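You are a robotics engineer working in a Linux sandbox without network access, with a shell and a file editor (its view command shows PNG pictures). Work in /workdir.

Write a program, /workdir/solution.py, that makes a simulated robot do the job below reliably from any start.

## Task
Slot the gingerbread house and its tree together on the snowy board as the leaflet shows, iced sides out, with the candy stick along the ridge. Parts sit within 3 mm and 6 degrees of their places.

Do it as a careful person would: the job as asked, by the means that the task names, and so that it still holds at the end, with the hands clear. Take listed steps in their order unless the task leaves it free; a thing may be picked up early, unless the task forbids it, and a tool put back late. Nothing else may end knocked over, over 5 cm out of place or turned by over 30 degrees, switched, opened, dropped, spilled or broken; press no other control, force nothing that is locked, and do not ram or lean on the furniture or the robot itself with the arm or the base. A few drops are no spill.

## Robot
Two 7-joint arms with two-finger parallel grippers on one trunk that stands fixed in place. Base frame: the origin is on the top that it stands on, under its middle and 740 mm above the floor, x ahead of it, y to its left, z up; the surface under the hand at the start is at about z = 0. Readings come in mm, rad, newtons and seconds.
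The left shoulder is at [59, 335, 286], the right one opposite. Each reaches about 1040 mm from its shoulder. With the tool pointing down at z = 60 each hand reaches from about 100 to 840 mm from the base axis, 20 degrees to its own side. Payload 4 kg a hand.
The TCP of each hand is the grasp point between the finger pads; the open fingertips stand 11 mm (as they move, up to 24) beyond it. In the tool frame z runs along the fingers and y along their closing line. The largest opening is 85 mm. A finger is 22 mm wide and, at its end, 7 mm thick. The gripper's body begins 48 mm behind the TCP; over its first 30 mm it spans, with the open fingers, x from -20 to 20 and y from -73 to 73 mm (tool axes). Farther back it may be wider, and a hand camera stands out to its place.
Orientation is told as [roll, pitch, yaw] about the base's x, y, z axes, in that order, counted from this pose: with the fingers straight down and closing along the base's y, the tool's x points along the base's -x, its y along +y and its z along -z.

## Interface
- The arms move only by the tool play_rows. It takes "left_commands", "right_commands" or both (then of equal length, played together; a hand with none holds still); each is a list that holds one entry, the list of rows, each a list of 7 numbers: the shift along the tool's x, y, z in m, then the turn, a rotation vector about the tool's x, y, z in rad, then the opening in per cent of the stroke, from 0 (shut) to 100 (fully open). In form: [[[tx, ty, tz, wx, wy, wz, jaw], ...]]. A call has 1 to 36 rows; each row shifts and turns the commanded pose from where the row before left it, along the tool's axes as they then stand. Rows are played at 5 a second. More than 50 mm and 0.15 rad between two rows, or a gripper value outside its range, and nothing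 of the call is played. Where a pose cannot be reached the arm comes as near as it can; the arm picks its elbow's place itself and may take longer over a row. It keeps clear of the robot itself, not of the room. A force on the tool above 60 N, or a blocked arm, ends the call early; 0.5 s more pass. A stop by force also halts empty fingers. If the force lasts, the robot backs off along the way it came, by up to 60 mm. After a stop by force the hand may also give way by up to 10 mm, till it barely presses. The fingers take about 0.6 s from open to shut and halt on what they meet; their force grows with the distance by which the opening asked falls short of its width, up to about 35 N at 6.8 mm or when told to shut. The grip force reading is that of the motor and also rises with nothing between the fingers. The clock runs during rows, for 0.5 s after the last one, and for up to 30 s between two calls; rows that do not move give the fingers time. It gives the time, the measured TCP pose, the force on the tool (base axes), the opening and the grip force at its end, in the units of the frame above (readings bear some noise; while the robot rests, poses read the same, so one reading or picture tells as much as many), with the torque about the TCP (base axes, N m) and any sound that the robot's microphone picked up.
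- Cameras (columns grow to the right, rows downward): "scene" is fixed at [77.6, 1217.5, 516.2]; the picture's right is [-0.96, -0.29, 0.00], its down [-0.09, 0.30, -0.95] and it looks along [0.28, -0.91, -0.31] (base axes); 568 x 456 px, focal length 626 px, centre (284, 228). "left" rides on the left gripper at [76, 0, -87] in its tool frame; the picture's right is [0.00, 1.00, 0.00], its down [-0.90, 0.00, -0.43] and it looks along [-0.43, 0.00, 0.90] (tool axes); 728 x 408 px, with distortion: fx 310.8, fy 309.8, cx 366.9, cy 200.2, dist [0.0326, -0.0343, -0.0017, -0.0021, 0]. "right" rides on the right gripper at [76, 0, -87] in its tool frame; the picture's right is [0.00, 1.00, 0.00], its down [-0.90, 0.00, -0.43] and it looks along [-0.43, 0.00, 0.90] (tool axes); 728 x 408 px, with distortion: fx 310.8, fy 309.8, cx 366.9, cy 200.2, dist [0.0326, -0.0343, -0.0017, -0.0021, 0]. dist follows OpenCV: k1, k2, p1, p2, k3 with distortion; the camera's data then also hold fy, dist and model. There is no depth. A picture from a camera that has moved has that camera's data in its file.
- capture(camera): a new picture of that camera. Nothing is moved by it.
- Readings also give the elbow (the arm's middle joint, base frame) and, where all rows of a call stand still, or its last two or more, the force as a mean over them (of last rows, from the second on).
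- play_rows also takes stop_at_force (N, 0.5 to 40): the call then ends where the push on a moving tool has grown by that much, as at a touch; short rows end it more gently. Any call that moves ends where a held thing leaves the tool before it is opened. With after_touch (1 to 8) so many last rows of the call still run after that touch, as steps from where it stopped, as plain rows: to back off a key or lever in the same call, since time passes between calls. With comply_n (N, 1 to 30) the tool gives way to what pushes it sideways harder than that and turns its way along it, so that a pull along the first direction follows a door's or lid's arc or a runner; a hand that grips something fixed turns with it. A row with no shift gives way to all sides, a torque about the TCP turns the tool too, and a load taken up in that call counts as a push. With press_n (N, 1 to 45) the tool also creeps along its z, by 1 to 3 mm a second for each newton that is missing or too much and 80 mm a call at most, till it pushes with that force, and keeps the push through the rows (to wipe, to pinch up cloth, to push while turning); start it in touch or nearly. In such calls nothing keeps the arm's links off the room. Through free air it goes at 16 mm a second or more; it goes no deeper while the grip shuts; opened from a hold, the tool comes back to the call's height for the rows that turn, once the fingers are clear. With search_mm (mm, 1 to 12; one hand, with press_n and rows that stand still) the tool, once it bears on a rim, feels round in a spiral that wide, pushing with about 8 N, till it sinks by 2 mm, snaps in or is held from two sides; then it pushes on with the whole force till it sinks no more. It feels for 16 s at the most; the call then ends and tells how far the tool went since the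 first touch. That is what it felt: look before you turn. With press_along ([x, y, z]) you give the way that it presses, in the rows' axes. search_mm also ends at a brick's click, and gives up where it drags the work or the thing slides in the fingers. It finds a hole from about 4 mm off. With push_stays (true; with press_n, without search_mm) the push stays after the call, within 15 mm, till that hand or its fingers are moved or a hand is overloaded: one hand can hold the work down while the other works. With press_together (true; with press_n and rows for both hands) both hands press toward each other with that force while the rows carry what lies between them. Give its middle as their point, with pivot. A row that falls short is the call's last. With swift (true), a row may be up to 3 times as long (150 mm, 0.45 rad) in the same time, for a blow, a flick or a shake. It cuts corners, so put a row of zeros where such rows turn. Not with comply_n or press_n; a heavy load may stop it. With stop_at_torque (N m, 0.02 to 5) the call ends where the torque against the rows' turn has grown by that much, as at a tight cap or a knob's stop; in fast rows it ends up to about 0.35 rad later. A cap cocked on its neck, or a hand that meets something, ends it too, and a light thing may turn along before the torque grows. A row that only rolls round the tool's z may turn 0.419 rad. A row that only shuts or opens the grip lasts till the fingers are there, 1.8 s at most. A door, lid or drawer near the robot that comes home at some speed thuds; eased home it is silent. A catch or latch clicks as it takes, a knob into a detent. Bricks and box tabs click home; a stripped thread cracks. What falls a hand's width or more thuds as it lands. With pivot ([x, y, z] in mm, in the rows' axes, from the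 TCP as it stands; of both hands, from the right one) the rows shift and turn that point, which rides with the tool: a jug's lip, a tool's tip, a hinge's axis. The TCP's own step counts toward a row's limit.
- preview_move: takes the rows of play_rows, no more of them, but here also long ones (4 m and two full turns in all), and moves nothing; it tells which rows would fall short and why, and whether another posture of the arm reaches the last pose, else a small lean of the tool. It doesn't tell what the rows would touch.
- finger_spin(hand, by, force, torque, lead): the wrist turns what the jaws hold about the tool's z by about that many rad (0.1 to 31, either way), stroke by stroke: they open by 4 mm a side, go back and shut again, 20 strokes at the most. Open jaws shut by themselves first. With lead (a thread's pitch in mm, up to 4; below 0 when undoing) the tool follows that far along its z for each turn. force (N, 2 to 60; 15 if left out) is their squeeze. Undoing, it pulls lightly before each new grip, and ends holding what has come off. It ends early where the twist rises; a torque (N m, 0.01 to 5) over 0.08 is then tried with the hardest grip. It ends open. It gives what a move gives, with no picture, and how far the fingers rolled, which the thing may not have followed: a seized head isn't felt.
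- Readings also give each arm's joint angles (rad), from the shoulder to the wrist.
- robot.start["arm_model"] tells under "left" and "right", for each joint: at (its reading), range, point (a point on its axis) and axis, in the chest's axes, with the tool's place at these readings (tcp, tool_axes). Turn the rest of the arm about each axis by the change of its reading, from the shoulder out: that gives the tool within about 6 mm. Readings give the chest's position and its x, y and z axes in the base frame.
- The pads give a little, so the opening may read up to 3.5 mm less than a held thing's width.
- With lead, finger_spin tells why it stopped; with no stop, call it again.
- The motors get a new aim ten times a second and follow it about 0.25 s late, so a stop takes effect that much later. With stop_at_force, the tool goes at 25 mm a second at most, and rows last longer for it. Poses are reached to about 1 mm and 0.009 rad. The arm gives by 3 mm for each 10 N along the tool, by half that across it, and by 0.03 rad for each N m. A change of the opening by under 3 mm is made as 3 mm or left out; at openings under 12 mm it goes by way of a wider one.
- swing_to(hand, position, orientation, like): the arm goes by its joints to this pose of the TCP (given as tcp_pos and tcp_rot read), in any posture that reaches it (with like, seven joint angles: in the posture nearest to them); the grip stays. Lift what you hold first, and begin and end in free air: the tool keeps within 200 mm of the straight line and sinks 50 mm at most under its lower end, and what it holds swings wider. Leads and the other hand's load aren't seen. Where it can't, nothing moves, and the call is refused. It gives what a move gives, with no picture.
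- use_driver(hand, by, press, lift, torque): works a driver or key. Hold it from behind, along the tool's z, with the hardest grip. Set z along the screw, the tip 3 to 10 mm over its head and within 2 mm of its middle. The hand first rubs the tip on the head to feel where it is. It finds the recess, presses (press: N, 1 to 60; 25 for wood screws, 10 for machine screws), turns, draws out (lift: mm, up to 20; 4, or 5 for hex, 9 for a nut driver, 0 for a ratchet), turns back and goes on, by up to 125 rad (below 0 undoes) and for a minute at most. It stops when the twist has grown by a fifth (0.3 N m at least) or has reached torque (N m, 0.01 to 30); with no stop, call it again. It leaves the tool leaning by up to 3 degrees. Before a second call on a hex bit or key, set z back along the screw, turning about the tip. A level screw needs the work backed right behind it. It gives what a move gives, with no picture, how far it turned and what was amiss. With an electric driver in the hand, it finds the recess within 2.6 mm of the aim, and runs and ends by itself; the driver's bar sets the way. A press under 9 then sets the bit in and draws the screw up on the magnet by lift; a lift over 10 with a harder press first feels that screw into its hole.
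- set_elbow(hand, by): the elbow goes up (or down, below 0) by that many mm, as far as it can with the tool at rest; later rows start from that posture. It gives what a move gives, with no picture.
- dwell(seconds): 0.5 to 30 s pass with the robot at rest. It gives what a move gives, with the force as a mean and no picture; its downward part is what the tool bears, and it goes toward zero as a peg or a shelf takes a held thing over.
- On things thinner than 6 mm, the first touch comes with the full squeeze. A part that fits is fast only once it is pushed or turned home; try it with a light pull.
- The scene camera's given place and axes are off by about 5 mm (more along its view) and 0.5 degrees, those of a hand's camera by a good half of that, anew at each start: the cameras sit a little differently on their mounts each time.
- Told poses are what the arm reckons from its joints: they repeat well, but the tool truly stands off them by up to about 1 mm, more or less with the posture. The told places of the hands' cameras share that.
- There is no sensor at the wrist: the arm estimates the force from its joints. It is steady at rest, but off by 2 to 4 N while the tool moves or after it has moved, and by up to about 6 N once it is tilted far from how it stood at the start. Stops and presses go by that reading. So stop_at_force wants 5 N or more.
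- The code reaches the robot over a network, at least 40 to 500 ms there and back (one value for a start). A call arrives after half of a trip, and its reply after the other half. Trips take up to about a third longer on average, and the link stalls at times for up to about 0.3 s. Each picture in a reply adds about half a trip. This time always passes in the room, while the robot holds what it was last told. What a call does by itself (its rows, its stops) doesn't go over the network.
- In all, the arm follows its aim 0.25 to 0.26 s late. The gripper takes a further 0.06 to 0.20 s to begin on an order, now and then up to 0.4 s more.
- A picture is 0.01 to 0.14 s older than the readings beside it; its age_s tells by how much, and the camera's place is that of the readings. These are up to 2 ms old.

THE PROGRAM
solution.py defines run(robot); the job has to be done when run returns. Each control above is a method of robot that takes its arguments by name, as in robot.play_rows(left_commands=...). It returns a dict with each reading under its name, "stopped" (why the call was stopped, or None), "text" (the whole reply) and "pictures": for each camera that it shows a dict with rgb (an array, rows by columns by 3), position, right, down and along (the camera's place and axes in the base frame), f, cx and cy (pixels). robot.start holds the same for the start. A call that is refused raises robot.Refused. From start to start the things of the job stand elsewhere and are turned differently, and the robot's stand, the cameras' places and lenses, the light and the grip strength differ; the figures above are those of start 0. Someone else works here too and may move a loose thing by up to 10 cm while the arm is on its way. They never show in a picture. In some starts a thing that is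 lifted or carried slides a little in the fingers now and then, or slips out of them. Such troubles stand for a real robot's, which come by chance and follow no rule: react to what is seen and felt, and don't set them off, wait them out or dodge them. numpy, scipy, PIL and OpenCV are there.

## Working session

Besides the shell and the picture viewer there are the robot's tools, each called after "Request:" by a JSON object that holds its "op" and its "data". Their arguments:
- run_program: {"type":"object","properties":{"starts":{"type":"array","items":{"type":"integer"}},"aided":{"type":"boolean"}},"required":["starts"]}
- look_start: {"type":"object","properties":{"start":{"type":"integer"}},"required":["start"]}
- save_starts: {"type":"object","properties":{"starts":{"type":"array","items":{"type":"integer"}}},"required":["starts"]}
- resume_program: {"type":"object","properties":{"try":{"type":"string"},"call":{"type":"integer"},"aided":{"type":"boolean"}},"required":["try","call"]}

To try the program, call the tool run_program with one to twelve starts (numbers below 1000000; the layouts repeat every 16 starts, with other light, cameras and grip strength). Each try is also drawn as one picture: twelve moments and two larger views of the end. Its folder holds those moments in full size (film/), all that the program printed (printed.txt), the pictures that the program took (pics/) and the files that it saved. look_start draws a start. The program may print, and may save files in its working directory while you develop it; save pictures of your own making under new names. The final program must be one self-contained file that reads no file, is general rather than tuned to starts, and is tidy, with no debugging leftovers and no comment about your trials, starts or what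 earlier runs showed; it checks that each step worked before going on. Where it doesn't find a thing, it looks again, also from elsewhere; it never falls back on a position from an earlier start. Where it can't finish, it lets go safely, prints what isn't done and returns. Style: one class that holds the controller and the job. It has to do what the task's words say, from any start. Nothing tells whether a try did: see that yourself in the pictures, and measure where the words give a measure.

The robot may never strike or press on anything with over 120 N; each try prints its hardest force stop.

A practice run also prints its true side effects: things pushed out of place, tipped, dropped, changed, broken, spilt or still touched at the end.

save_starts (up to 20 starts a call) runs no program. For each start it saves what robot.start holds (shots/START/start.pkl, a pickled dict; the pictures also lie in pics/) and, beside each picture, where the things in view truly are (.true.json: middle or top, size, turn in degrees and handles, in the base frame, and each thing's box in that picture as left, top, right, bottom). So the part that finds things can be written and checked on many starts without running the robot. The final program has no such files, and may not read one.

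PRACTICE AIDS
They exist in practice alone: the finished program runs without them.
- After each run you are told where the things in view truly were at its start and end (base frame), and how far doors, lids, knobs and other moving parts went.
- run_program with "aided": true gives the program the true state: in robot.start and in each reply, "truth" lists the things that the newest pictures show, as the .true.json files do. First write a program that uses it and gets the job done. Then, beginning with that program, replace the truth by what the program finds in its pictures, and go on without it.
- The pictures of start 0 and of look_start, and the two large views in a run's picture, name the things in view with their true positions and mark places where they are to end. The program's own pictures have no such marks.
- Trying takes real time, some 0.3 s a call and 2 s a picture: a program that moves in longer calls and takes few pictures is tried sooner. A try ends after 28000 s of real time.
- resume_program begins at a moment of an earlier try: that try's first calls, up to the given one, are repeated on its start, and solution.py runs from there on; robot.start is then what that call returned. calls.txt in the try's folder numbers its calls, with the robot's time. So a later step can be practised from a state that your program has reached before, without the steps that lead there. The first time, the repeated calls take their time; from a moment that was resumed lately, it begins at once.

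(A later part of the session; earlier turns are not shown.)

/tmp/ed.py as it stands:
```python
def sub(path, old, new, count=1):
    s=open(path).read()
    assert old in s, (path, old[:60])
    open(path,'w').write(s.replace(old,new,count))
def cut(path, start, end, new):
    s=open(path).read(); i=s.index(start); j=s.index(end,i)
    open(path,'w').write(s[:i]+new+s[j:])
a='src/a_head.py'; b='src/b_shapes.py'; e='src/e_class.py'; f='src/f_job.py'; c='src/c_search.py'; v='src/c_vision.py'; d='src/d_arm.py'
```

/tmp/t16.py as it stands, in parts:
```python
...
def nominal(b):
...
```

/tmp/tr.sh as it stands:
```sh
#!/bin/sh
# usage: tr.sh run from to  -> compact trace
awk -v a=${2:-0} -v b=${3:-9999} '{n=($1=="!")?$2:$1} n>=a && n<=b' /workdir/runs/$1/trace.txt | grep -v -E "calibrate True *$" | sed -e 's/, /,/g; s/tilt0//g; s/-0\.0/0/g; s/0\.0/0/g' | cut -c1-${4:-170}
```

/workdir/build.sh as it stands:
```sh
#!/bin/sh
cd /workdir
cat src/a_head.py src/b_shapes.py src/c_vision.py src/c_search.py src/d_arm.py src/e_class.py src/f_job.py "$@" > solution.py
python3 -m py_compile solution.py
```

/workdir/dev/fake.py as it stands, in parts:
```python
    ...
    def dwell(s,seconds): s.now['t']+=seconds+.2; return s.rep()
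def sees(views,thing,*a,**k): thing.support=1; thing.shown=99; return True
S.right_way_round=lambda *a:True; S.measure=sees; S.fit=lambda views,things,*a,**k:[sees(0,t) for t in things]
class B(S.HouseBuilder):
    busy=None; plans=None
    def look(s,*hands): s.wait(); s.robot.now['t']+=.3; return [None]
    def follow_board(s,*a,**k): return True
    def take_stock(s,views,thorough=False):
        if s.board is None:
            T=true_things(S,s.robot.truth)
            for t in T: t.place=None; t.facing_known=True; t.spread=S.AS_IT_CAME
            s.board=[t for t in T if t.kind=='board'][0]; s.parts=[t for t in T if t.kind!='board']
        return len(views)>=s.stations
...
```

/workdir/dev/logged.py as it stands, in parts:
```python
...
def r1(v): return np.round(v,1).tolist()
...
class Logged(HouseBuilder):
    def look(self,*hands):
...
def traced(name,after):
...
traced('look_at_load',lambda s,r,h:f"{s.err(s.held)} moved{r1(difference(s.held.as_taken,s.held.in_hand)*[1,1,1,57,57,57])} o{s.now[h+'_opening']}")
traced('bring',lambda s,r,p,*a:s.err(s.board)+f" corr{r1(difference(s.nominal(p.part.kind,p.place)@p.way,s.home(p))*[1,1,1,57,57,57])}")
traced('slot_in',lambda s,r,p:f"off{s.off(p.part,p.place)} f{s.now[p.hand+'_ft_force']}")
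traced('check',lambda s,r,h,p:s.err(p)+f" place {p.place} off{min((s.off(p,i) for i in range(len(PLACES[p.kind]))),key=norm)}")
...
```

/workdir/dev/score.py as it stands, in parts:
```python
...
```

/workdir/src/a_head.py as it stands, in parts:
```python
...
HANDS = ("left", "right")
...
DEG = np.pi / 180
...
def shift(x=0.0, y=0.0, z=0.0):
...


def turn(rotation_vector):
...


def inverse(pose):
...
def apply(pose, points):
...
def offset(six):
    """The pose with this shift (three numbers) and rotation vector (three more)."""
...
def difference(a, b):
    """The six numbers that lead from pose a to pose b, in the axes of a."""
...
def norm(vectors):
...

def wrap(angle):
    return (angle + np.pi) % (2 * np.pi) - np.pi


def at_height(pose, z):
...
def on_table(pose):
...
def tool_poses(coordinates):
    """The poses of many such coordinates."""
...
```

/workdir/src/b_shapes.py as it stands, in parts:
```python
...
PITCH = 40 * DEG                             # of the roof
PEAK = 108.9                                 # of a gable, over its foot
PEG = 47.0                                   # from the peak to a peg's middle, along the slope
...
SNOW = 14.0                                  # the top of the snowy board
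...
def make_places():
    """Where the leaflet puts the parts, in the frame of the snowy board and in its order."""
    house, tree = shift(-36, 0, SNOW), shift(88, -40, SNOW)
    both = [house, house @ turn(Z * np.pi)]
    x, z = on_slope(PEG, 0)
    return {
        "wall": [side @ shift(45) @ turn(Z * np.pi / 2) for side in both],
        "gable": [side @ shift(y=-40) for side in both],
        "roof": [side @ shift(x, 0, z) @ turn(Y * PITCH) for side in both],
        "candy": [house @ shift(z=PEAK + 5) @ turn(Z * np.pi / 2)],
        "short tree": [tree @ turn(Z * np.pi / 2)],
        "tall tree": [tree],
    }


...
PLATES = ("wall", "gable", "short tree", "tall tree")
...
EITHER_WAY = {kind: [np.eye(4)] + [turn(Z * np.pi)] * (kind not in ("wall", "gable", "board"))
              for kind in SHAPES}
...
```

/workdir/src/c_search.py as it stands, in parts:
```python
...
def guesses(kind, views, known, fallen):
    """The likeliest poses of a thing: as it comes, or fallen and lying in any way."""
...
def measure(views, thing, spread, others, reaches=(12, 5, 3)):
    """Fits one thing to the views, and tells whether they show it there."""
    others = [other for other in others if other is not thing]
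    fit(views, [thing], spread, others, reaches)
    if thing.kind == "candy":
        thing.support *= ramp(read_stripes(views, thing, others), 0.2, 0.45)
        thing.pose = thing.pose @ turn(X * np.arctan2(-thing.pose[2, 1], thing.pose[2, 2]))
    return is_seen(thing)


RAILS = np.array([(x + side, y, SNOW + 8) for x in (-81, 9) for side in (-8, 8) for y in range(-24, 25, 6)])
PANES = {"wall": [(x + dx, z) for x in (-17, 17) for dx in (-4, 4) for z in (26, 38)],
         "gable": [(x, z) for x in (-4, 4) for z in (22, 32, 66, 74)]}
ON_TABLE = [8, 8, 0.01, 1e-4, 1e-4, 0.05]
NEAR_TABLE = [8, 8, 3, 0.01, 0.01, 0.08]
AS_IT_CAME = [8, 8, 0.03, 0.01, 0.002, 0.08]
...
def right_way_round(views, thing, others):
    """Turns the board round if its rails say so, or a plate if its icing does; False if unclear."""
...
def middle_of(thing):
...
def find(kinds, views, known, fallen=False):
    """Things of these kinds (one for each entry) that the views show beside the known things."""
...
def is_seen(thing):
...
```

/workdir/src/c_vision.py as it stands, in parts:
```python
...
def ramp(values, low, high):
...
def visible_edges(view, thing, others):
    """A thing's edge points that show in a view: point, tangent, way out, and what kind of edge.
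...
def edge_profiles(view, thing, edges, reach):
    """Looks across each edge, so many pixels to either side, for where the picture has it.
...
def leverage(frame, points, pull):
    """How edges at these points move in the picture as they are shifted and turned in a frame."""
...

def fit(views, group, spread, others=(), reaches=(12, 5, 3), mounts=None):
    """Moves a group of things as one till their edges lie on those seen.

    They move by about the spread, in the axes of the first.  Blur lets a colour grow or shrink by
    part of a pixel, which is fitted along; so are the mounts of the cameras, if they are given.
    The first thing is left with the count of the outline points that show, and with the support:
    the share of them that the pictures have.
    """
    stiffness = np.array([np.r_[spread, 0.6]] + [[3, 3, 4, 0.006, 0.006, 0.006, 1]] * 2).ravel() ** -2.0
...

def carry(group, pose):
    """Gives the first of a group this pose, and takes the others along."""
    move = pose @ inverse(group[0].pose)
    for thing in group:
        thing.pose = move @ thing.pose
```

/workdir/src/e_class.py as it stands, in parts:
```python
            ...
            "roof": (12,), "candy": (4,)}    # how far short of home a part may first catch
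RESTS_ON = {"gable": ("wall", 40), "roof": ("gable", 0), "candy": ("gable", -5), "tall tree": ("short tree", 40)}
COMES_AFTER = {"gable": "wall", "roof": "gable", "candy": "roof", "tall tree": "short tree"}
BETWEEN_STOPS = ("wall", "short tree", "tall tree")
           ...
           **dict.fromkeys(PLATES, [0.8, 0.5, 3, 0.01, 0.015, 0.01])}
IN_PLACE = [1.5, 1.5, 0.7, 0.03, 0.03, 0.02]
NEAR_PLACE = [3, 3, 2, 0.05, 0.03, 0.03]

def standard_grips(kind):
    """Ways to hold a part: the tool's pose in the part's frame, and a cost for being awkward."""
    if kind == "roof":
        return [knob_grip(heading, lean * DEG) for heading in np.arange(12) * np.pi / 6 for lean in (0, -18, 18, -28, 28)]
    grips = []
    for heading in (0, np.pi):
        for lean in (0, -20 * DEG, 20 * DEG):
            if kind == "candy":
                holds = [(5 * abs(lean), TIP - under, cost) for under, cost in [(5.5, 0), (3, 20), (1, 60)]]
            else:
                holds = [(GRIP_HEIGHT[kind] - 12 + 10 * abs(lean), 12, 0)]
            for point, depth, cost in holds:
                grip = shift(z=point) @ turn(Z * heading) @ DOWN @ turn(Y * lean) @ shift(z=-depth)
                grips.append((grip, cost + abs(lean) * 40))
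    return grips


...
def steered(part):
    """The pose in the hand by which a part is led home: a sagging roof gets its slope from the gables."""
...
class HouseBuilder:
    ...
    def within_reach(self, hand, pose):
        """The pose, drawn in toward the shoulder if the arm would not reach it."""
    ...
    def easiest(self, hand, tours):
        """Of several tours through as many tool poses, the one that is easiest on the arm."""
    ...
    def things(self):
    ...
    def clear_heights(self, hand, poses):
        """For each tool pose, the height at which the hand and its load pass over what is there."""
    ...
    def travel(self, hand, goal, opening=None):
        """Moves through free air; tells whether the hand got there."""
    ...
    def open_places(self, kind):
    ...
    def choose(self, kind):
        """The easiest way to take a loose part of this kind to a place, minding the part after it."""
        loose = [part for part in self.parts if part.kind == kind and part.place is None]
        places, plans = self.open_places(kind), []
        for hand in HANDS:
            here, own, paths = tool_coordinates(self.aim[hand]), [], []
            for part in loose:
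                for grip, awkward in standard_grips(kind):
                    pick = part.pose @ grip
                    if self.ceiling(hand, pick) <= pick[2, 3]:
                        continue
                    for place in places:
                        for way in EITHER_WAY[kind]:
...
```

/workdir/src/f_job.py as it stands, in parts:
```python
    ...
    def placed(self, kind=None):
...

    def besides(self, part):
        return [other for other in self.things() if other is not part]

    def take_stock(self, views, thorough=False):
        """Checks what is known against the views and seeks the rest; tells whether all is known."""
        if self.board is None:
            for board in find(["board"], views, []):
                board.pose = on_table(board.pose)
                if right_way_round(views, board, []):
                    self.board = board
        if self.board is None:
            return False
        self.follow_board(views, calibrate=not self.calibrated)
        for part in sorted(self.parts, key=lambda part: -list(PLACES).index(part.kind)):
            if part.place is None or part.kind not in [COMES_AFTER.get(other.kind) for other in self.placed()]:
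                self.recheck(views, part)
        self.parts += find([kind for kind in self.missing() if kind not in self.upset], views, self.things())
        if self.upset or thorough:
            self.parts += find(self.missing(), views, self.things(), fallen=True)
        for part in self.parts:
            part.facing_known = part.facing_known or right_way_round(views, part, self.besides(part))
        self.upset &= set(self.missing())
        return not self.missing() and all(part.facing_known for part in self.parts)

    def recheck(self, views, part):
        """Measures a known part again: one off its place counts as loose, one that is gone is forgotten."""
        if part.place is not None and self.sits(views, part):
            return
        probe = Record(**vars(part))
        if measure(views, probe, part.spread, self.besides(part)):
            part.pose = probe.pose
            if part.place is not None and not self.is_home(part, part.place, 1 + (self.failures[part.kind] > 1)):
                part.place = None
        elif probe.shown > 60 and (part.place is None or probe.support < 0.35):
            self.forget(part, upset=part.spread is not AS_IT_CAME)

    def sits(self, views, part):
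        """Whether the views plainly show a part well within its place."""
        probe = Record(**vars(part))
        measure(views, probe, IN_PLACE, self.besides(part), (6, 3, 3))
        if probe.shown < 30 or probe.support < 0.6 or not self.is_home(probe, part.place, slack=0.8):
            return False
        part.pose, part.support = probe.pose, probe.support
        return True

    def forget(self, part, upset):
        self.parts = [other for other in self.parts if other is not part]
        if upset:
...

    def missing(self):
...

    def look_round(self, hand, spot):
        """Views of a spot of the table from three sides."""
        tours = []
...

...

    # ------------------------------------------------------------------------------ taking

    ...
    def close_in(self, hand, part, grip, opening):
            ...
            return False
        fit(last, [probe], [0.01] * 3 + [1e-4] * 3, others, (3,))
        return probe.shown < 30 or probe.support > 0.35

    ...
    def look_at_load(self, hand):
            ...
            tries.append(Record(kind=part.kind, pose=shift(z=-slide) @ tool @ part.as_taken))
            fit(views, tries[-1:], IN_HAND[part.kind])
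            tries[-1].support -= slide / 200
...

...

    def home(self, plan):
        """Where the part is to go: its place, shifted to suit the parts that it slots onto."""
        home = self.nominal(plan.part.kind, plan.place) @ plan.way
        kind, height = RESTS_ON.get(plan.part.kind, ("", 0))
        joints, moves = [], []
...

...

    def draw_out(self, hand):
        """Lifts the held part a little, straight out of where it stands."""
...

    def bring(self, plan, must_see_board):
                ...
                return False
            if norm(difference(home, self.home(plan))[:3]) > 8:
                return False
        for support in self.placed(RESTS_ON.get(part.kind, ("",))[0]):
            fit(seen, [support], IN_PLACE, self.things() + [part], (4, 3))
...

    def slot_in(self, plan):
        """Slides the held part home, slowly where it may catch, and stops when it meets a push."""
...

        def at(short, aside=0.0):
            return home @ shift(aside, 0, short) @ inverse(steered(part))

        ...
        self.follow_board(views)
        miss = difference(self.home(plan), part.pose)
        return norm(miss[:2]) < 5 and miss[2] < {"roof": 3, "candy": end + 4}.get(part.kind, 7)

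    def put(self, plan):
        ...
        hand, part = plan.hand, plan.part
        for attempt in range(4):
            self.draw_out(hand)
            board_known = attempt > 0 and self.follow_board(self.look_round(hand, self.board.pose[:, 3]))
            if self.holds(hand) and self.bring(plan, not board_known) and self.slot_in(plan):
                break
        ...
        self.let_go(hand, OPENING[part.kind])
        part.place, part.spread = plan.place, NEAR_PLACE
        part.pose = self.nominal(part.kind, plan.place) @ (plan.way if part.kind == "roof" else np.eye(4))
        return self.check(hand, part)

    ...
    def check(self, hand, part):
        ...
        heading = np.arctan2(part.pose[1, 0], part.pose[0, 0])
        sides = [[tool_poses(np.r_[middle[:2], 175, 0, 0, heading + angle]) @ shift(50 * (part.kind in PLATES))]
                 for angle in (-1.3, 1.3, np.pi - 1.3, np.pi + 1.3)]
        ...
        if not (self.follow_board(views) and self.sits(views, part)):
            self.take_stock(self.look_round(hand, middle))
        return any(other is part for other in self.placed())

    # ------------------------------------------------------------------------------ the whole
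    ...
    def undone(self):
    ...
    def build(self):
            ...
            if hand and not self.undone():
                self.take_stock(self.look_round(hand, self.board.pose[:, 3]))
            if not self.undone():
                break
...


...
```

View /workdir/start0/pics/000_scene.png

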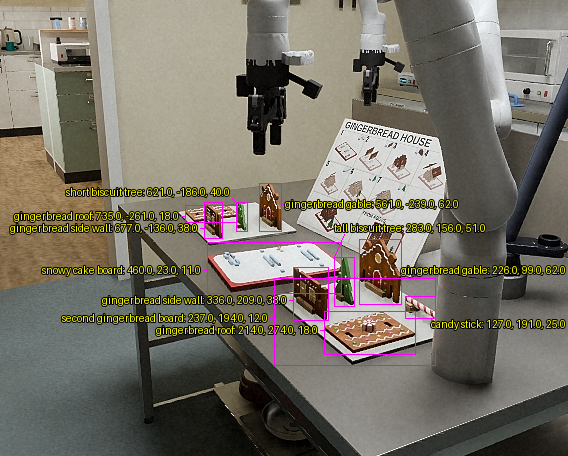

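```bash
cd /workdir; /tmp/tr.sh 014_start29 0 330 150 | grep -v -E "squeeze|close_in|look_at_load" | head -80; python3 dev/score.py 012_start16 012_start18 012_start19 012_start20 012_start21 012_start22 012_start23 013_start16 013_start17 014_start28
```

```text
8 7.6 take_stock True board s0.98 err[0.1,2.2,0] ; wall s0.95 err[-2.0,0.3,0] ; gable s0.88 err[-1.9,-0.2,0.5] ; wall s0.85 err[-1.7,0.5,0] ; gable s0
8 7.6 next_plan  wall right place 1 cost 4 grip [0,0,52.0,0,0,179.1]
18 26.0 calibrate True right [76.0,3.1,-88.3] board s1.00 err[-0.4,0.2,0] 
33 48.0 bring True board s0.99 err[-0.7,0.7,0]  corr[0,0,0,0,0,0]
36 53.6 slot_in True off[-1.0,-0.2,-2.1,0.7,0,0] f[-1.0,-1.0,4.6]
41 60.8 check True wall s0.99 err[-0.8,0.2,0.5]  place 1 off[-0.6,0.3,0.5,0.3,-0.1,0]
41 60.8 next_plan  wall right place 0 cost 7 grip [0,0,52.0,0,0,179.1]
56 83.5 bring True board s0.99 err[0.3,-0.1,0]  corr[0,0,0,0,0,0]
59 89.2 slot_in True off[-0.4,0.1,0.2,-0.1,-0.1,-0.1] f[-1.9,-0.8,5.3]
64 96.7 check True wall s0.98 err[0.5,-0.7,0.6]  place 0 off[-0.3,-0.6,0.6,-0.3,0.1,0.2]
64 96.7 next_plan  gable right place 1 cost 5 grip [0,0,94.0,0,0,0]
79 117.0 bring True board s0.97 err[-0.5,-0.2,0]  corr[-0.6,0.1,0,0,0,-0.8]
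   ! 80 122.8 stopped in row 22 (right hand): the force on the tool changed by as much as was asked; the commanded pose now lies on the row's line,as 
82 124.0 slot_in True off[-0.9,-0.3,2.8,0,0.1,-1.0] f[-1.3,0.4,0.4]
87 131.4 check True gable s0.84 err[-0.2,0.4,0.8]  place 1 off[-1.3,0.3,0.3,-0.1,0,-0.9]
87 131.4 next_plan  gable right place 0 cost 5 grip [0,0,94.0,0,0,0]
104 157.0 bring True board s0.90 err[-0.3,0.5,0]  corr[0.4,0.1,0,0,0,-0.9]
107 163.6 slot_in True off[0.1,0.6,2.6,-0.3,0.4,-1.0] f[-1.7,-0.2,3.7]
112 170.9 check True gable s0.97 err[0.4,0.3,0.9]  place 0 off[0.2,0.1,0.5,0.2,0,-0.8]
112 170.9 next_plan  roof right place 0 cost 11 grip [0,0,32.3,0,0,89.5]
128 193.7 bring True board s1.00 err[0,0.7,0]  corr[0.6,-0.7,0.5,0.5,0,-0.6]
131 198.4 slot_in True off[0.3,-0.4,-0.1,1.4,0.7,-0.5] f[-0.8,-0.6,2.7]
136 208.1 check True roof s0.84 err[-0.3,-0.3,1.5] tilt40 place 0 off[0.9,-0.1,0.8,0.1,0.2,-0.4]
136 208.1 next_plan  roof left place 1 cost 27 grip [-2.3,-3.9,34.7,24.1,-13.9,-119.4]
146 228.0 calibrate True left [76.1,1.8,-79.9] board s0.99 err[-2.2,0.2,0] 
163 261.4 bring True board s0.59 err[-3.7,-2.6,0]  corr[0.3,0.4,-0.2,-0.9,0,-1.1]
   ! 164 264.1 stopped in row 8 (left hand): the force on the tool changed by as much as was asked; the commanded pose now lies on the row's line,as f
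166 265.3 slot_in False off[0.2,0.7,9.8,-1.0,-0.2,-1.1] f[0.7,-1.5,0.1]
182 290 bring True board s0.76 err[-3.9,-2.2,0]  corr[-1.1,0.4,1.0,-2.7,0,-3.3]
   ! 183 293.3 stopped in row 10 (left hand): the force on the tool changed by as much as was asked; the commanded pose now lies on the row's line,as 
185 294.5 slot_in False off[-2.0,0.5,7.5,-6.7,2.7,-3.1] f[2.7,-2.2,1.8]
201 318.6 bring True board s0.68 err[-3.2,-1.4,0]  corr[-1.4,0.6,1.2,-2.8,0,-3.4]
204 323.1 slot_in True off[-1.1,0.2,3.3,-7.0,-0.3,-3.1] f[3.0,-0.7,3.6]
218 342.5 take_stock True board s0.94 err[-2.2,0.7,0] ; tall tree s0.83 err[-0.8,-1.4,0] ; short tree s0.82 err[-3.5,-2.8,0] ; roof s0.88 err[-0.3,-0.
218 342.5 check False roof s0.88 err[-0.3,-0.6,1.5] tilt41 place None off[-1.4,-0.2,5.9,-8.4,0,-2.8]
227 355.1 take_stock True board s0.81 err[-2.2,0.8,0] ; tall tree s0.83 err[-0.4,-1.2,0] ; short tree s0.82 err[-3.3,-2.7,0] ; roof s0.88 err[-0.3,-0.
227 355.1 next_plan  roof left place 0 cost 3 grip [0,0,32.3,0,0,-59.7]
   ! 231 366.7 None ['left hand out of reach,approached as far as the arm can: row 17 (row 17: joint 6 at its end (1 is at the shoulder); short by 33.
   ! 232 367.8 None ['left hand out of reach,approached as far as the arm can: row 1 (row 1: joint 6 at its end (1 is at the shoulder); short by 32.0 
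246 385.0 bring True board s0.97 err[-0.9,1.0,0]  corr[-1.7,-1.5,-1.4,1.7,0,-2.1]
249 389.5 slot_in True off[-1.9,-2.4,-1.0,0.3,-0.7,0.6] f[-1.5,-0.8,0.8]
263 407.8 take_stock False board s0.69 err[1.7,-0.3,0] ; tall tree s0.83 err[-1.3,-1.2,0] ; short tree s0.82 err[-3.3,-2.7,0] ; roof s0.88 err[-1.1,-0
263 407.8 check False roof s0.83 err[10.1,-1.9,10.3] tilt40 place 0 off[0,0,0,0,0,0]
272 422.4 take_stock False board s0.60 err[2.0,-0.4,0] ; tall tree s0.83 err[-0.9,-0.9,0] ; short tree s0.82 err[-3.4,-2.5,0] ; roof s0.88 err[-0.7,-0
283 452.0 take_stock False board s0.62 err[1.7,-0.5,0] ; tall tree s0.83 err[-0.7,0.1,0] ; short tree s0.82 err[-3.4,-3.9,-0.1] ; roof s0.88 err[-0.6,
287 457.8 take_stock False board s0.62 err[2.4,-0.7,0] ; tall tree s0.83 err[-0.5,-0.1,0] ; roof s0.88 err[-1.1,2.1,-1.5] tilt41; candy s0.60 err[1.1,
291 465.6 take_stock False board s0.62 err[2.8,-0.7,0] ; tall tree s0.83 err[-0.3,0.3,0] ; roof s0.88 err[0.2,0.8,2.0] tilt41; candy s0.60 err[0.9,0.3
295 477.9 take_stock False board s0.65 err[2.0,-0.6,0] ; tall tree s0.83 err[-0.3,0.2,0] ; roof s0.88 err[0.2,1.2,0.8] tilt41; candy s0.60 err[0.3,-0.
299 493.2 take_stock False board s0.67 err[1.8,-0.5,0] ; tall tree s0.83 err[0,-0.1,0] ; roof s0.88 err[0.5,0.5,1.8] tilt41; candy s0.60 err[0.3,-0.4,
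299 493.2 next_plan  None
307 513.5 take_stock False board s0.70 err[1.8,-0.6,0] ; tall tree s0.83 err[-0.4,0.2,0] ; roof s0.88 err[-0.5,1.6,-0.8] tilt41; candy s0.60 err[0.9,0
311 522.2 take_stock False board s0.69 err[2.1,-0.7,0] ; tall tree s0.83 err[-0.2,0.2,0] ; roof s0.88 err[0,1.3,0.2] tilt41; candy s0.60 err[0.9,0.3,0
315 528.9 take_stock False board s0.66 err[2.2,-0.7,0] ; tall tree s0.83 err[0,0.3,0] ; roof s0.88 err[0.5,1.1,0.8] tilt41; candy s0.60 err[0.9,0.4,0]
319 535.9 take_stock False board s0.68 err[1.9,-0.6,0] ; tall tree s0.83 err[0,0.3,0] ; roof s0.88 err[0.4,1.1,0.7] tilt41; candy s0.60 err[0.2,0.1,0]
323 544.0 take_stock False board s0.68 err[1.8,-0.5,0] ; tall tree s0.83 err[0.2,0,0] ; roof s0.88 err[0.4,0.6,0.8] tilt41; candy s0.60 err[0.2,0.1,0]
323 544.0 next_plan  None
012_start16 w0:1.1 w1:1.4 g0:2.0 g1:0.7 r0:127.8 r1:112.6 c0:374.1 s0:16.2 t0:291.6
012_start18 w0:1.0 w1:1.2 g0:0.8 g1:0.9 r0:2.2 r1:1.5 c0:1.6 s0:0.7 t0:0.7
012_start19 w0:0.2 w1:1.2 g0:0.5 g1:0.9 r0:1.9 r1:1.7 c0:1.3 s0:0.5 t0:1.5
012_start20 w0:1.0 w1:0.8 g0:0.9 g1:1.1 r0:2.0 r1:1.8 c0:0.9 s0:0.7 t0:0.9
012_start21 w0:2.1 w1:1.1 g0:232.3 g1:206.5 r0:399.4 r1:357.3 c0:381.4 s0:0.4 t0:1.4
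012_start22 w0:31.9 w1:1.6 g1:215.2 g1:280.9 r0:384.4 r1:312.1 c0:437.8 s0:1.4 t0:2.0
012_start23 w0:0.9 w1:1.0 g0:0.9 g1:1.0 r0:2.3 r1:1.7 c0:1.2 s0:1.1 t0:1.1
013_start16 w0:266.9 w0:223.0 g0:232.8 g1:193.2 r0:403.3 r0:363.0 c0:374.1 s0:242.9 t0:291.6
013_start17 w0:236.1 w0:248.9 g0:213.1 g1:199.7 r0:372.8 r1:370.4 c0:380.7 s0:186.8 t0:313.0
014_start28 w0:0.5 w1:0.5 g0:0.9 g1:0.7 r0:1.6 r1:1.7 c0:1.6 s0:0.0 t0:1.0
('wall', 0) 7 [-0.31 -0.55  0.29] [0.34 0.39 0.7 ]
('wall', 1) 8 [-0.07  0.97  0.  ] [0.44 0.38 0.  ]
('gable', 0) 6 [ 0.5  -0.12 -0.45] [0.78 0.38 0.  ]
('gable', 1) 6 [-0.49 -0.01 -0.45] [0.41 0.48 0.  ]
('roof', 0) 5 [ 1.68 -0.28 -0.35] [0.45 0.81 0.38]
('roof', 1) 5 [ 0.94 -0.2  -0.97] [0.39 0.84 0.33]
('candy', 0) 5 [ 0.2  -0.28 -0.9 ] [0.68 0.63 0.  ]
('short tree', 0) 7 [-0.25  0.    0.  ] [0.58 0.52 0.  ]
('tall tree', 0) 7 [-0.32 -0.11  0.  ] [0.79 0.99 0.  ]
```

```bash
cd /workdir; /tmp/tr.sh 014_start24 100 420 190 | grep -v -E "squeeze|close_in|look_at_load" | head -50
```

```text
102 149.1 bring True board s0.97 err[0.2,0.2,0]  corr[0.7,-0.1,0,0,0,-0.5]
105 155.7 slot_in True off[0.3,0.1,-0.4,-0.6,0.5,-0.5] f[-0.3,-1.0,3.4]
110 162.7 check True gable s0.89 err[0.1,-1.5,0.8]  place 0 off[0.2,-1.2,0.3,0.4,0.2,-0.7]
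110 162.7 next_plan  roof right place 0 cost 8 grip [0,0,32.3,0,0,-89.5]
128 189.4 bring True board s1.00 err[0.8,0.9,0]  corr[0,1.1,0,0.3,0,0.3]
131 194.1 slot_in True off[0.5,1.8,-0.4,-1.2,-0.8,0.1] f[1.8,-0.2,-0.5]
136 203.9 check True roof s0.83 err[1.4,1.1,0.8] tilt40 place 0 off[0.1,1.8,0.2,-0.1,-0.1,0.1]
136 203.9 next_plan  roof right place 1 cost 21 grip [4.6,0,34.7,0,27.9,179.1]
151 226.1 bring True board s0.84 err[-0.6,0.6,0]  corr[0.1,-0.4,0,0.6,0,0.7]
154 230.6 slot_in True off[-1.9,-2.3,-0.2,-0.1,0.1,0] f[-0.7,-1.0,2.7]
168 250.2 take_stock True board s0.98 err[-0.2,0.2,0] ; tall tree s0.83 err[0.2,-0.6,0] ; short tree s0.81 err[1.9,0.9,0] ; candy s0.68 err[1.6,0.9,0] tilt90 missing []
168 250.2 check True roof s0.79 err[1.5,0.2,1.8] tilt40 place 1 off[1.5,-0.7,0.1,-0.4,-0.2,-0.7]
168 250.2 next_plan  candy right place 0 cost 7 grip [0,0,18.5,0,0,179.1]
183 272.5 bring True board s0.99 err[0.6,0,0]  corr[-1.7,-0.8,0,0,0,0.5]
186 276.0 slot_in True off[-2.0,-1.3,4.7,-0.2,-0.2,0.4] f[-0.6,-0.9,0.2]
200 294.4 take_stock True board s0.99 err[0,-0.1,0] ; tall tree s0.83 err[0.3,-1.4,0] ; short tree s0.81 err[1.2,1.1,0] ; candy s0.73 err[0,-0.2,3.6] tilt90 missing []
200 294.4 check False candy s0.73 err[0,-0.2,3.6] tilt90 place None off[-1.2,-1.6,2.7,0,0.2,-0.7]
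209 306.5 take_stock True board s0.98 err[0.1,-0.1,0] ; tall tree s0.83 err[0.7,-0.7,0] ; short tree s0.81 err[-0.2,1.4,0] ; candy s0.73 err[1.1,-0.2,4.5] tilt90 missing []
209 306.5 next_plan  candy right place 0 cost 3 grip [0,0,18.5,0,0,0]
228 329.8 bring True board s1.00 err[0,0,0]  corr[-0.5,-1.0,0,0,0,-2.3]
231 333.7 slot_in True off[-1.0,-0.8,4.1,0,-0.1,-2.2] f[0.9,-1.8,0.9]
245 351.8 take_stock True board s0.99 err[0.2,0.1,0] ; tall tree s0.83 err[-0.2,-2.4,0] ; short tree s0.81 err[2.3,0.1,0] ; candy s0.78 err[0,3.2,-1.5] tilt90 missing []
245 351.8 check False candy s0.78 err[0,3.2,-1.5] tilt90 place None off[-2.2,1.5,-2.4,0,1.2,-0.8]
254 363.6 take_stock True board s0.98 err[0,0.1,0] ; tall tree s0.83 err[0.5,-0.8,0] ; short tree s0.81 err[2.6,1.4,0] ; candy s0.78 err[-0.2,3.5,-2.0] tilt90 missing []
254 363.6 next_plan  candy right place 0 cost 23 grip [0,0,21.0,0,0,0]
269 383.1 bring False board s0.74 err[0,-172.3,0]  corr[-0.5,-1.0,0,0,0,-2.3]
282 403.4 bring False board s0.75 err[-0.2,-172.3,0]  corr[-0.5,-1.0,0,0,0,-2.3]
295 423.8 bring False board s0.77 err[212.4,-31.2,0]  corr[-0.5,-1.0,0,0,0,-2.3]
308 441.7 bring False board s0.75 err[0.1,-171.8,0]  corr[-0.5,-1.0,0,0,0,-2.3]
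322 465.9 take_stock False board s0.68 err[-0.1,0.1,0] ; tall tree s0.83 err[0.2,-1.3,0] ; short tree s0.81 err[1.8,0.9,0] ; candy s0.54 err[-0.5,-0.1,2.8] tilt90; roof s0.53 err[-1.6,0.5,0]
333 494.0 take_stock False board s0.68 err[-1.1,2.6,0] ; tall tree s0.83 err[-1.5,-1.6,0] ; short tree s0.81 err[-3.1,-2.9,0] ; candy s0.54 err[-3.4,-1.1,4.1] tilt90; roof s0.53 err[-0.1,2.1
337 500 take_stock False board s0.60 err[-1.5,2.3,0] ; tall tree s0.83 err[-1.4,-1.7,0] ; candy s0.54 err[-3.2,-0.6,4.2] tilt90; roof s0.53 err[-1.7,1.8,-2.8] tilt40F; short tree s0.55 err[3
341 509.9 take_stock False board s0.62 err[-1.5,2.2,0] ; tall tree s0.83 err[-1.4,-1.5,0] ; candy s0.54 err[-3.6,-0.6,4.3] tilt90; roof s0.53 err[-2.3,2.2,-1.5] tilt40F; short tree s0.68 err
345 526.5 take_stock False board s0.63 err[-1.3,2.3,0] ; tall tree s0.83 err[-1.4,-1.7,0] ; candy s0.54 err[-3.6,-0.8,4.2] tilt90; roof s0.53 err[-2.2,2.2,-1.3] tilt40F; short tree s0.68 err
349 537.5 take_stock False board s0.65 err[-1.3,2.3,0] ; tall tree s0.83 err[-1.3,-2.0,0] ; candy s0.54 err[-3.4,-1.1,4.2] tilt90; roof s0.53 err[-2.3,2.2,-1.3] tilt40F; short tree s0.68 err
349 537.5 next_plan  None
357 553.2 take_stock False board s0.74 err[-0.8,2.6,0] ; tall tree s0.83 err[-1.4,-1.5,0] ; candy s0.54 err[-2.5,0.9,0] tilt90; roof s0.53 err[-1.0,1.9,-2.6] tilt40F; short tree s0.68 err[-3
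361 559.6 take_stock False board s0.71 err[-1.1,2.2,0] ; tall tree s0.83 err[-1.2,-1.8,0] ; candy s0.54 err[-2.0,1.0,1.2] tilt90; roof s0.53 err[-1.6,1.6,-2.9] tilt40F; short tree s0.68 err[
365 566.2 take_stock False board s0.70 err[-1.3,2.3,0] ; tall tree s0.83 err[-1.4,-1.8,0] ; candy s0.54 err[-2.9,-0.6,4.0] tilt90; roof s0.53 err[-2.1,1.8,-1.9] tilt40F; short tree s0.68 err
369 574.8 take_stock False board s0.69 err[-1.1,2.5,0] ; tall tree s0.83 err[-1.5,-1.9,0] ; candy s0.54 err[-3.3,-0.9,4.1] tilt90; roof s0.53 err[-2.1,1.9,-1.8] tilt40F; short tree s0.68 err
373 584.1 take_stock False board s0.69 err[-1.1,2.5,0] ; tall tree s0.83 err[-1.4,-2.2,0] ; candy s0.54 err[-3.1,-0.9,4.2] tilt90; roof s0.53 err[-2.2,2.0,-1.8] tilt40F; short tree s0.68 err
373 584.1 next_plan  None
381 599.7 take_stock False board s0.76 err[-0.7,2.4,0] ; tall tree s0.83 err[-1.0,-1.1,0] ; candy s0.54 err[-2.5,-0.3,2.9] tilt90; roof s0.53 err[-2.3,2.5,-1.2] tilt40F; short tree s0.68 err
385 607.0 take_stock False board s0.68 err[-1.0,2.2,0] ; tall tree s0.83 err[-1.0,-1.4,0] ; candy s0.54 err[-2.9,-0.7,4.2] tilt90; roof s0.53 err[-2.4,2.0,-2.5] tilt40F; short tree s0.68 err
389 615.0 take_stock False board s0.67 err[-1.3,2.2,0] ; tall tree s0.83 err[-1.1,-1.3,0] ; candy s0.54 err[-3.3,-0.8,4.5] tilt90; roof s0.53 err[-2.6,2.1,-1.7] tilt40F; short tree s0.68 err
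393 623.9 take_stock False board s0.65 err[-1.2,2.2,0] ; tall tree s0.83 err[-1.3,-1.6,0] ; candy s0.54 err[-3.9,-1.0,4.3] tilt90; roof s0.53 err[-2.6,2.2,-1.5] tilt40F; short tree s0.68 err
397 633.5 take_stock False board s0.67 err[-1.2,2.1,0] ; tall tree s0.83 err[-1.1,-2.0,0] ; candy s0.54 err[-3.2,-1.3,4.3] tilt90; roof s0.53 err[-2.5,2.0,-1.9] tilt40F; short tree s0.68 err
```

```bash
cd /workdir; cp -r src /tmp/src_014; cat > /tmp/e1.py <<'EOF'
exec(open('/tmp/ed.py').read())
sub(b,'PEAK = 108.9 ','PEAK = 108.5 ')
sub(b,'shift(-36, 0, SNOW)','shift(-35, 0, SNOW)')
sub(b,'shift(z=PEAK + 5)','shift(z=PEAK + 4.6)')
sub(c,'for x in (-81, 9)','for x in (-80, 10)')
cut(v,'def fit(views, group','def carry(','''def fit(views, thing, spread, others=(), reaches=(12, 5, 3), mounts=()):
    """Moves a thing, by about the spread in its own axes, till its edges lie on those seen.

    Blur lets a colour grow or shrink by part of a pixel, which is fitted along; so are the mounts
    of the cameras that are given.  The thing is left with the count of the outline points that
    show, and with the support: the share of them that the pictures have.
    """
    stiffness = np.array([np.r_[spread, 0.6]] + [[3, 3, 4, 0.006, 0.006, 0.006, 1]] * 2).ravel() ** -2.0
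    gone, others = np.zeros((3, 7)), [other for other in others if other is not thing]
    thing.shown, thing.support = 0, 0.0
    for reach in reaches:
        blocks = []
        for view in views:
            if view.hand in mounts:
                view = altered(view, pose=view.tool @ mounts[view.hand])
            edges = visible_edges(view, thing, others)
            if len(edges):
                place, strength, points, pull = edge_profiles(view, thing, edges, reach)
                slope = np.zeros((len(edges), 3, 7))
                slope[:, 0] = np.c_[leverage(thing.pose, points, pull), edges[:, 9]]
                if view.hand in mounts:
                    slope[:, 1 + HANDS.index(view.hand), :6] = -leverage(view.pose, points, pull)
                blocks.append((place - edges[:, 9:] * gone[0, 6], strength,
                               slope.reshape(len(edges), -1), edges[:, 9] != 0))
        if not blocks:
            return
        place, strength, slope, outline = map(np.concatenate, zip(*blocks))
        step = np.zeros(len(stiffness))
        for width in np.geomspace(reach / 2, max(0.7, reach / 8), 8):
            miss = place - (slope @ step)[:, None]
            belief = strength * np.exp(-0.5 * (miss / width) ** 2)
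            weight = strength * belief / (belief.sum(1, keepdims=True) + 0.1) / (1 + width)
            normal = slope.T @ (slope * weight.sum(1)[:, None]) + np.diag(stiffness)
            step += np.linalg.solve(normal, slope.T @ (weight * miss).sum(1) - stiffness * (gone.ravel() + step))
        gone += step.reshape(gone.shape)
        found = (ramp(strength, 0.05, 0.15) * (abs(place - (slope @ step)[:, None]) < 1.3)).max(1)
        thing.shown, thing.support = outline.sum(), found[outline].sum() / max(outline.sum(), 1)
        move, *nudges = [offset(row[:6]) for row in step.reshape(gone.shape)]
        thing.pose = thing.pose @ move
        for hand in mounts:
            mounts[hand] = mounts[hand] @ nudges[HANDS.index(hand)]


''')
s=open(v).read(); open(v,'w').write(s[:s.index('\n\ndef carry(')])
sub(a,'''def wrap(angle):''','''def altered(record, **changes):
    return Record(**{**vars(record), **changes})


def wrap(angle):''')
sub(c,'''    others = [other for other in others if other is not thing]
    fit(views, [thing], spread, others, reaches)''','''    others = [other for other in others if other is not thing]
    fit(views, thing, spread, others, reaches)''')
sub(c,'''ON_TABLE = [8''','''UNMOVED = [0.25, 0.25, 0.01, 1e-4, 1e-4, 5e-4]           # spreads, as fit takes them
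ON_TABLE = [8''')
cut(e,'RESTS_ON = ','COMES_AFTER','')
cut(e,'IN_PLACE = ','\n\ndef standard_grips','''IN_PLACE = {"candy": [1, 0.1, 0.1, 1e-3, 1e-3, 1e-3],
            **dict.fromkeys(PLATES + ("roof",), [1.5, 1.5, 0.7, 0.03, 0.03, 0.02])}
NEAR_PLACE = [3, 3, 2, 0.05, 0.03, 0.03]
SEATS = {"wall": (58, 0, 0), "gable": (45, 0, 30), "short tree": (30, 0, 0), "tall tree": (30, 0, 0),
         "roof": (0, 40, 0), "candy": (40, 0, 0)}        # a part rests here and just opposite
LEEWAY = {"roof": (5, 4, 3.5), "candy": (2.7, 6, 6), **dict.fromkeys(PLATES, (4, 4, 2.5))}   # of these, as seen
''')
cut(f,'    def follow_board(','    def besides(','''    def board_at(self, views, pose, spread):
        """The board fitted to the views from a pose on, with the mounts of cameras not yet calibrated."""
        move = pose @ inverse(self.board.pose)
        others = [altered(part, pose=move @ part.pose) for part in self.placed()] + [self.held] * bool(self.held)
        board = altered(self.board, pose=pose)
        mounts = {view.hand: self.mounts[view.hand] for view in views if view.hand not in self.calibrated}
        fit(views, board, spread, others, (5, 3) if spread is UNMOVED else (10, 5, 3, 3), mounts)
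        return board, mounts

    def follow_board(self, views):
        """Updates the pose of the board with all that stands on it; tells whether the views show it."""
        before = self.board.pose
        board, mounts = self.board_at(views, before, UNMOVED if len(views) == 1 else ON_TABLE)
        if board.support < 0.85:
            bar = max(0.8, board.support + 0.15)
            for pose in [before] + guesses("board", views, [self.held] * bool(self.held), fallen=False):
                pose = on_table(pose) @ turn(Z * np.pi * (pose[:3, 0] @ before[:3, 0] < 0))
                other, own_mounts = self.board_at(views, pose, ON_TABLE)
                if other.shown > 120 and other.support > bar and norm((other.pose - before)[:3, 3]) < 140:
                    board, mounts, bar = other, own_mounts, other.support
        if not is_seen(board):
            return False
        self.mounts.update(mounts)
        self.board.pose, self.board.support = on_table(board.pose), board.support
        for part in self.placed():
            part.pose = self.board.pose @ inverse(before) @ part.pose
        for view in views:
            view.pose = view.tool @ self.mounts[view.hand]
        return True

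''')
cut(f,'    def take_stock(','    def forget(','''    def take_stock(self, views, thorough=False):
        """Checks the loose parts against the views and seeks the rest; tells whether all is known."""
        if self.board is None:
            for board in find(["board"], views, []):
                board.pose = on_table(board.pose)
                if right_way_round(views, board, []):
                    self.board = board
        if self.board is None:
            return False
        self.follow_board(views)
        for part in self.loose():
            probe = altered(part)
            if measure(views, probe, part.spread, self.besides(part)):
                part.pose = probe.pose
            elif probe.shown > 60:
                self.forget(part, upset=part.spread is not AS_IT_CAME)
        self.parts += find([kind for kind in self.missing() if kind not in self.upset], views, self.things())
        if self.upset or thorough:
            self.parts += find(self.missing(), views, self.things(), fallen=True)
        for part in self.loose():
            part.facing_known = part.facing_known or right_way_round(views, part, self.besides(part))
            for place in self.open_places(part.kind):
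                if part.facing_known and self.is_home(part, place):
                    self.settle(part, place)
        self.upset &= set(self.missing())
        return not self.missing() and all(part.facing_known for part in self.parts)

    def is_home(self, part, place):
        """Whether a part rests on its seats at a place, upright and the right way round."""
        seats = np.array([SEATS[part.kind]]) * [(1, 1, 1), (-1, -1, 1)]
        for way in EITHER_WAY[part.kind]:
            miss = inverse(self.nominal(part.kind, place) @ way) @ part.pose
            upright = part.kind == "candy" or miss[2, 2] > np.cos(6 * DEG)
            if upright and (abs(apply(miss, seats) - seats) < LEEWAY[part.kind]).all():
                return True
        return False

    def settle(self, part, place):
        part.place, part.pose, part.spread = place, self.nominal(part.kind, place), NEAR_PLACE

    def sits(self, views, part):
        """Whether the views show a placed part where it belongs."""
        probe = altered(part)
        seen = measure(views, probe, IN_PLACE[part.kind], self.besides(part), (6, 3, 3))
        part.support = probe.support
        return seen and self.is_home(probe, part.place)

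    def inspect(self, views, part):
        """Judges a placed part: one that is seen off its place counts as loose, one that is gone is forgotten."""
        if self.sits(views, part):
            return
        probe = altered(part)
        if measure(views, probe, NEAR_PLACE, self.besides(part)):
            if not self.is_home(probe, part.place):
                part.pose, part.place = probe.pose, None
        elif probe.shown > 60 and max(part.support, probe.support) < 0.3:
            self.forget(part, upset=True)

''')
sub(f,'''    def board_at(''','''    def loose(self, kind=None):
        return [part for part in self.parts if part.place is None and kind in (None, part.kind)]

    def board_at(''')
sub(e,'''        loose = [part for part in self.parts if part.kind == kind and part.place is None]
''','')
sub(e,'for part in loose:','for part in self.loose(kind):')
cut(f,'    def look_round(','    # ------------------------------------------------------------------------------ taking','''    def look_round(self, hand, spot, heights=(195, 240, 195)):
        """Views of a spot of the table from several sides, one from each of these heights."""
        tours = []
        for first in np.arange(8) * np.pi / 4:
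            for step in (85 * DEG, -85 * DEG):
                poses = tool_poses(np.array([np.r_[spot[:2], 0, 0, 0, first + k * step] for k in range(len(heights))]))
                levels = np.maximum(heights, self.clear_heights(hand, poses))
                tours.append([self.within_reach(hand, at_height(pose, z)) for pose, z in zip(poses, levels)])
        views = []
        for pose in self.easiest(hand, tours):
            self.travel(hand, pose, None if self.held else 85.0)
            views += self.look(hand)
        return views

    def calibrate(self, hand):
        """Learns from the board how the hand's camera sits."""
        if hand not in self.calibrated:
            self.mounts[hand] = self.told_mounts[hand]
            views = self.look_round(hand, self.board.pose[:, 3], (240, 100, 240, 100))
            if self.follow_board(views) and (self.placed() or right_way_round(views, self.board, [])):
                self.calibrated.add(hand)
        return hand in self.calibrated

''')
sub(f,'Record(**vars(part))','altered(part)',9)
sub(f,'fit(last, [probe],','fit(last, probe,')
sub(f,'fit(views, tries[-1:],','fit(views, tries[-1],')
cut(f,'    def home(self','    def draw_out(','''    def home(self, plan):
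        return self.nominal(plan.part.kind, plan.place) @ plan.way

''')
cut(f,'''        for support in self.placed(RESTS_ON''','''        return True

    def slot_in''','')
sub(f,'if norm(difference(home, self.home(plan))[:3]) > 8:','if norm(difference(home, self.home(plan))[:3]) > 4:')
sub(f,'def slot_in(self, plan):','def slot_in(self, plan, aside):')
sub(f,'''        def at(short, aside=0.0):
            return home @ shift(aside, 0, short) @ inverse(steered(part))''','''        def at(short, along=0.0):
            return home @ shift(along, aside, short) @ inverse(steered(part))''')
sub(f,'''        miss = difference(self.home(plan), part.pose)
        return norm(miss[:2]) < 5 and miss[2] < {"roof": 3, "candy": end + 4}.get(part.kind, 7)''','''        miss = inverse(self.home(plan)) @ part.pose
        short = miss[2, 3] + abs(miss[2, :2] @ SEATS[part.kind][:2]) * (part.kind == "roof")
        return norm(miss[:2, 3]) < 5 and short < {"roof": 4.5, "candy": end + 6}.get(part.kind, 7)''')
sub(f,'for attempt in range(4):','for attempt, aside in enumerate((0, 0, 1.7, -1.7, 0)):')
sub(f,'self.slot_in(plan):','self.slot_in(plan, aside):')
sub(f,'''        part.place, part.spread = plan.place, NEAR_PLACE
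        part.pose = self.nominal(part.kind, plan.place) @ (plan.way if part.kind == "roof" else np.eye(4))
''','''        self.settle(part, plan.place)
''')
sub(f,'shift(50 * (part.kind in PLATES))]','shift({"roof": 0, "candy": -45}.get(part.kind, 50))]')
sub(f,'''            self.take_stock(self.look_round(hand, middle))
        return any(other is part for other in self.placed())
''','''            self.review(hand, [part])
        return any(other is part for other in self.placed())

    def review(self, hand, parts):
        """Looks at the board from all round, and judges these of the parts on it."""
        views = self.look_round(hand, self.board.pose[:, 3] if len(parts) > 1 else middle_of(parts[0]))
        if self.follow_board(views):
            for part in parts:
                self.inspect(views, part)
        self.take_stock(views)

    def uppermost(self):
        """The placed parts that no other part has come on top of."""
        covered = [COMES_AFTER.get(part.kind) for part in self.placed()]
        return [part for part in self.placed() if part.kind not in covered]
''')
sub(f,'''                self.take_stock(self.look_round(hand, self.board.pose[:, 3]))
            if not self.undone():''','''                self.review(hand, self.uppermost())
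            if not self.undone():''')
sub('dev/logged.py','''+f" corr{r1(difference(s.nominal(p.part.kind,p.place)@p.way,s.home(p))*[1,1,1,57,57,57])}")''',')')
sub('dev/logged.py',"traced('slot_in',lambda s,r,p:","traced('slot_in',lambda s,r,p,*a:")
sub('dev/fake.py',"S.fit=lambda views,things,*a,**k:[sees(0,t) for t in things]","S.fit=sees")
EOF
python3 /tmp/e1.py && ./build.sh dev/logged.py && python3 dev/fake.py 2 0 1 2 3 4 5 6 7 8 9 10 11 12 13 14 15
```

```text
0 t 310 {'joint': (0.15, 'wall', 'r7'), 'miss': (-0.0, 'tall tree', ''), 'leaf': (69.09, 'tall tree', '')} r4/0 r7/0 r5/0 r5/0 r15/18 r22/28 r18/20 r4/0 r5/0 
1 t 302 {'joint': (0.19, 'roof', 'r6'), 'miss': (-0.0, 'tall tree', ''), 'leaf': (69.42, 'tall tree', '')} r3/0 r7/0 r4/0 r5/0 r14/18 r18/18 r7/0 r3/0 r4/0 
2 t 301 {'joint': (0.19, 'wall', 'l7'), 'miss': (-0.0, 'tall tree', ''), 'leaf': (72.13, 'tall tree', '')} r4/0 r8/0 r4/0 r7/0 r4/0 r5/0 r5/0 r4/0 r3/0 
3 t 303 {'joint': (0.17, 'roof', 'l4'), 'miss': (-0.0, 'tall tree', ''), 'leaf': (69.49, 'tall tree', '')} l4/0 l7/0 l5/0 l5/0 l10/0 l18/28 l5/0 l4/0 l5/0 
4 t 298 {'joint': (0.2, 'roof', 'r4'), 'miss': (-0.0, 'tall tree', ''), 'leaf': (69.63, 'tall tree', '')} r4/0 r8/0 r5/0 r5/0 r15/18 r21/28 r4/0 r4/0 r5/0 
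5 t 321 {'joint': (0.1, 'candy', 'l4'), 'miss': (-0.0, 'tall tree', ''), 'leaf': (62.75, 'gable', '')} r4/0 r7/0 r5/0 r7/0 r11/18 l12/0 l21/0 l4/0 l5/0 
6 t 299 {'joint': (0.22, 'wall', 'l7'), 'miss': (-0.0, 'tall tree', ''), 'leaf': (70.15, 'tall tree', '')} r5/0 r5/0 r4/0 r8/0 r5/0 r10/18 r19/20 r4/0 r3/0 
7 t 297 {'joint': (0.21, 'wall', 'l7'), 'miss': (-0.0, 'tall tree', ''), 'leaf': (70.26, 'tall tree', '')} r5/0 r5/0 r3/0 r7/0 r5/0 r10/18 r5/0 r4/0 r3/0 
8 t 300 {'joint': (0.12, 'roof', 'r6'), 'miss': (-0.0, 'tall tree', ''), 'leaf': (69.49, 'gable', '')} r4/0 r6/0 r5/0 r4/0 r6/0 r21/28 r19/20 r4/0 r4/0 
9 t 303 {'joint': (0.08, 'tall tree', 'r6'), 'miss': (-0.0, 'tall tree', ''), 'leaf': (69.43, 'tall tree', '')} r4/0 r5/0 r3/0 r8/0 r7/0 r9/0 r5/0 r5/0 r2/0 
10 t 300 {'joint': (0.06, 'tall tree', 'r7'), 'miss': (-0.0, 'tall tree', ''), 'leaf': (63.59, 'gable', '')} r4/0 r4/0 r3/0 r8/0 r4/0 r5/0 r5/0 r4/0 r3/0 
11 t 299 {'joint': (0.14, 'tall tree', 'r6'), 'miss': (-0.0, 'tall tree', ''), 'leaf': (70.73, 'tall tree', '')} r4/0 r5/0 r4/0 r7/0 r6/0 r5/0 r19/20 r4/0 r3/0 
12 t 304 {'joint': (0.22, 'wall', 'l7'), 'miss': (-0.0, 'tall tree', ''), 'leaf': (71.78, 'tall tree', '')} r4/0 r7/0 r5/0 r5/0 r14/18 r21/28 r7/0 r4/0 r5/0 
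13 t 304 {'joint': (0.14, 'roof', 'r6'), 'miss': (-0.0, 'tall tree', ''), 'leaf': (59.07, 'gable', '')} r4/0 r7/0 r5/0 r5/0 r11/0 r26/28 r4/0 r4/0 r5/0 
14 t 299 {'joint': (0.03, 'tall tree', 'r7'), 'miss': (-0.0, 'tall tree', ''), 'leaf': (55.7, 'gable', '')} r4/0 r4/0 r3/0 r8/0 r4/0 r5/0 r5/0 r4/0 r2/0 
15 t 294 {'joint': (-0.02, 'tall tree', 'r7'), 'miss': (-0.0, 'tall tree', ''), 'leaf': (65.54, 'gable', '')} r5/0 r4/0 r3/0 r7/0 r4/0 r6/0 r6/0 r4/0 r3/0 
```

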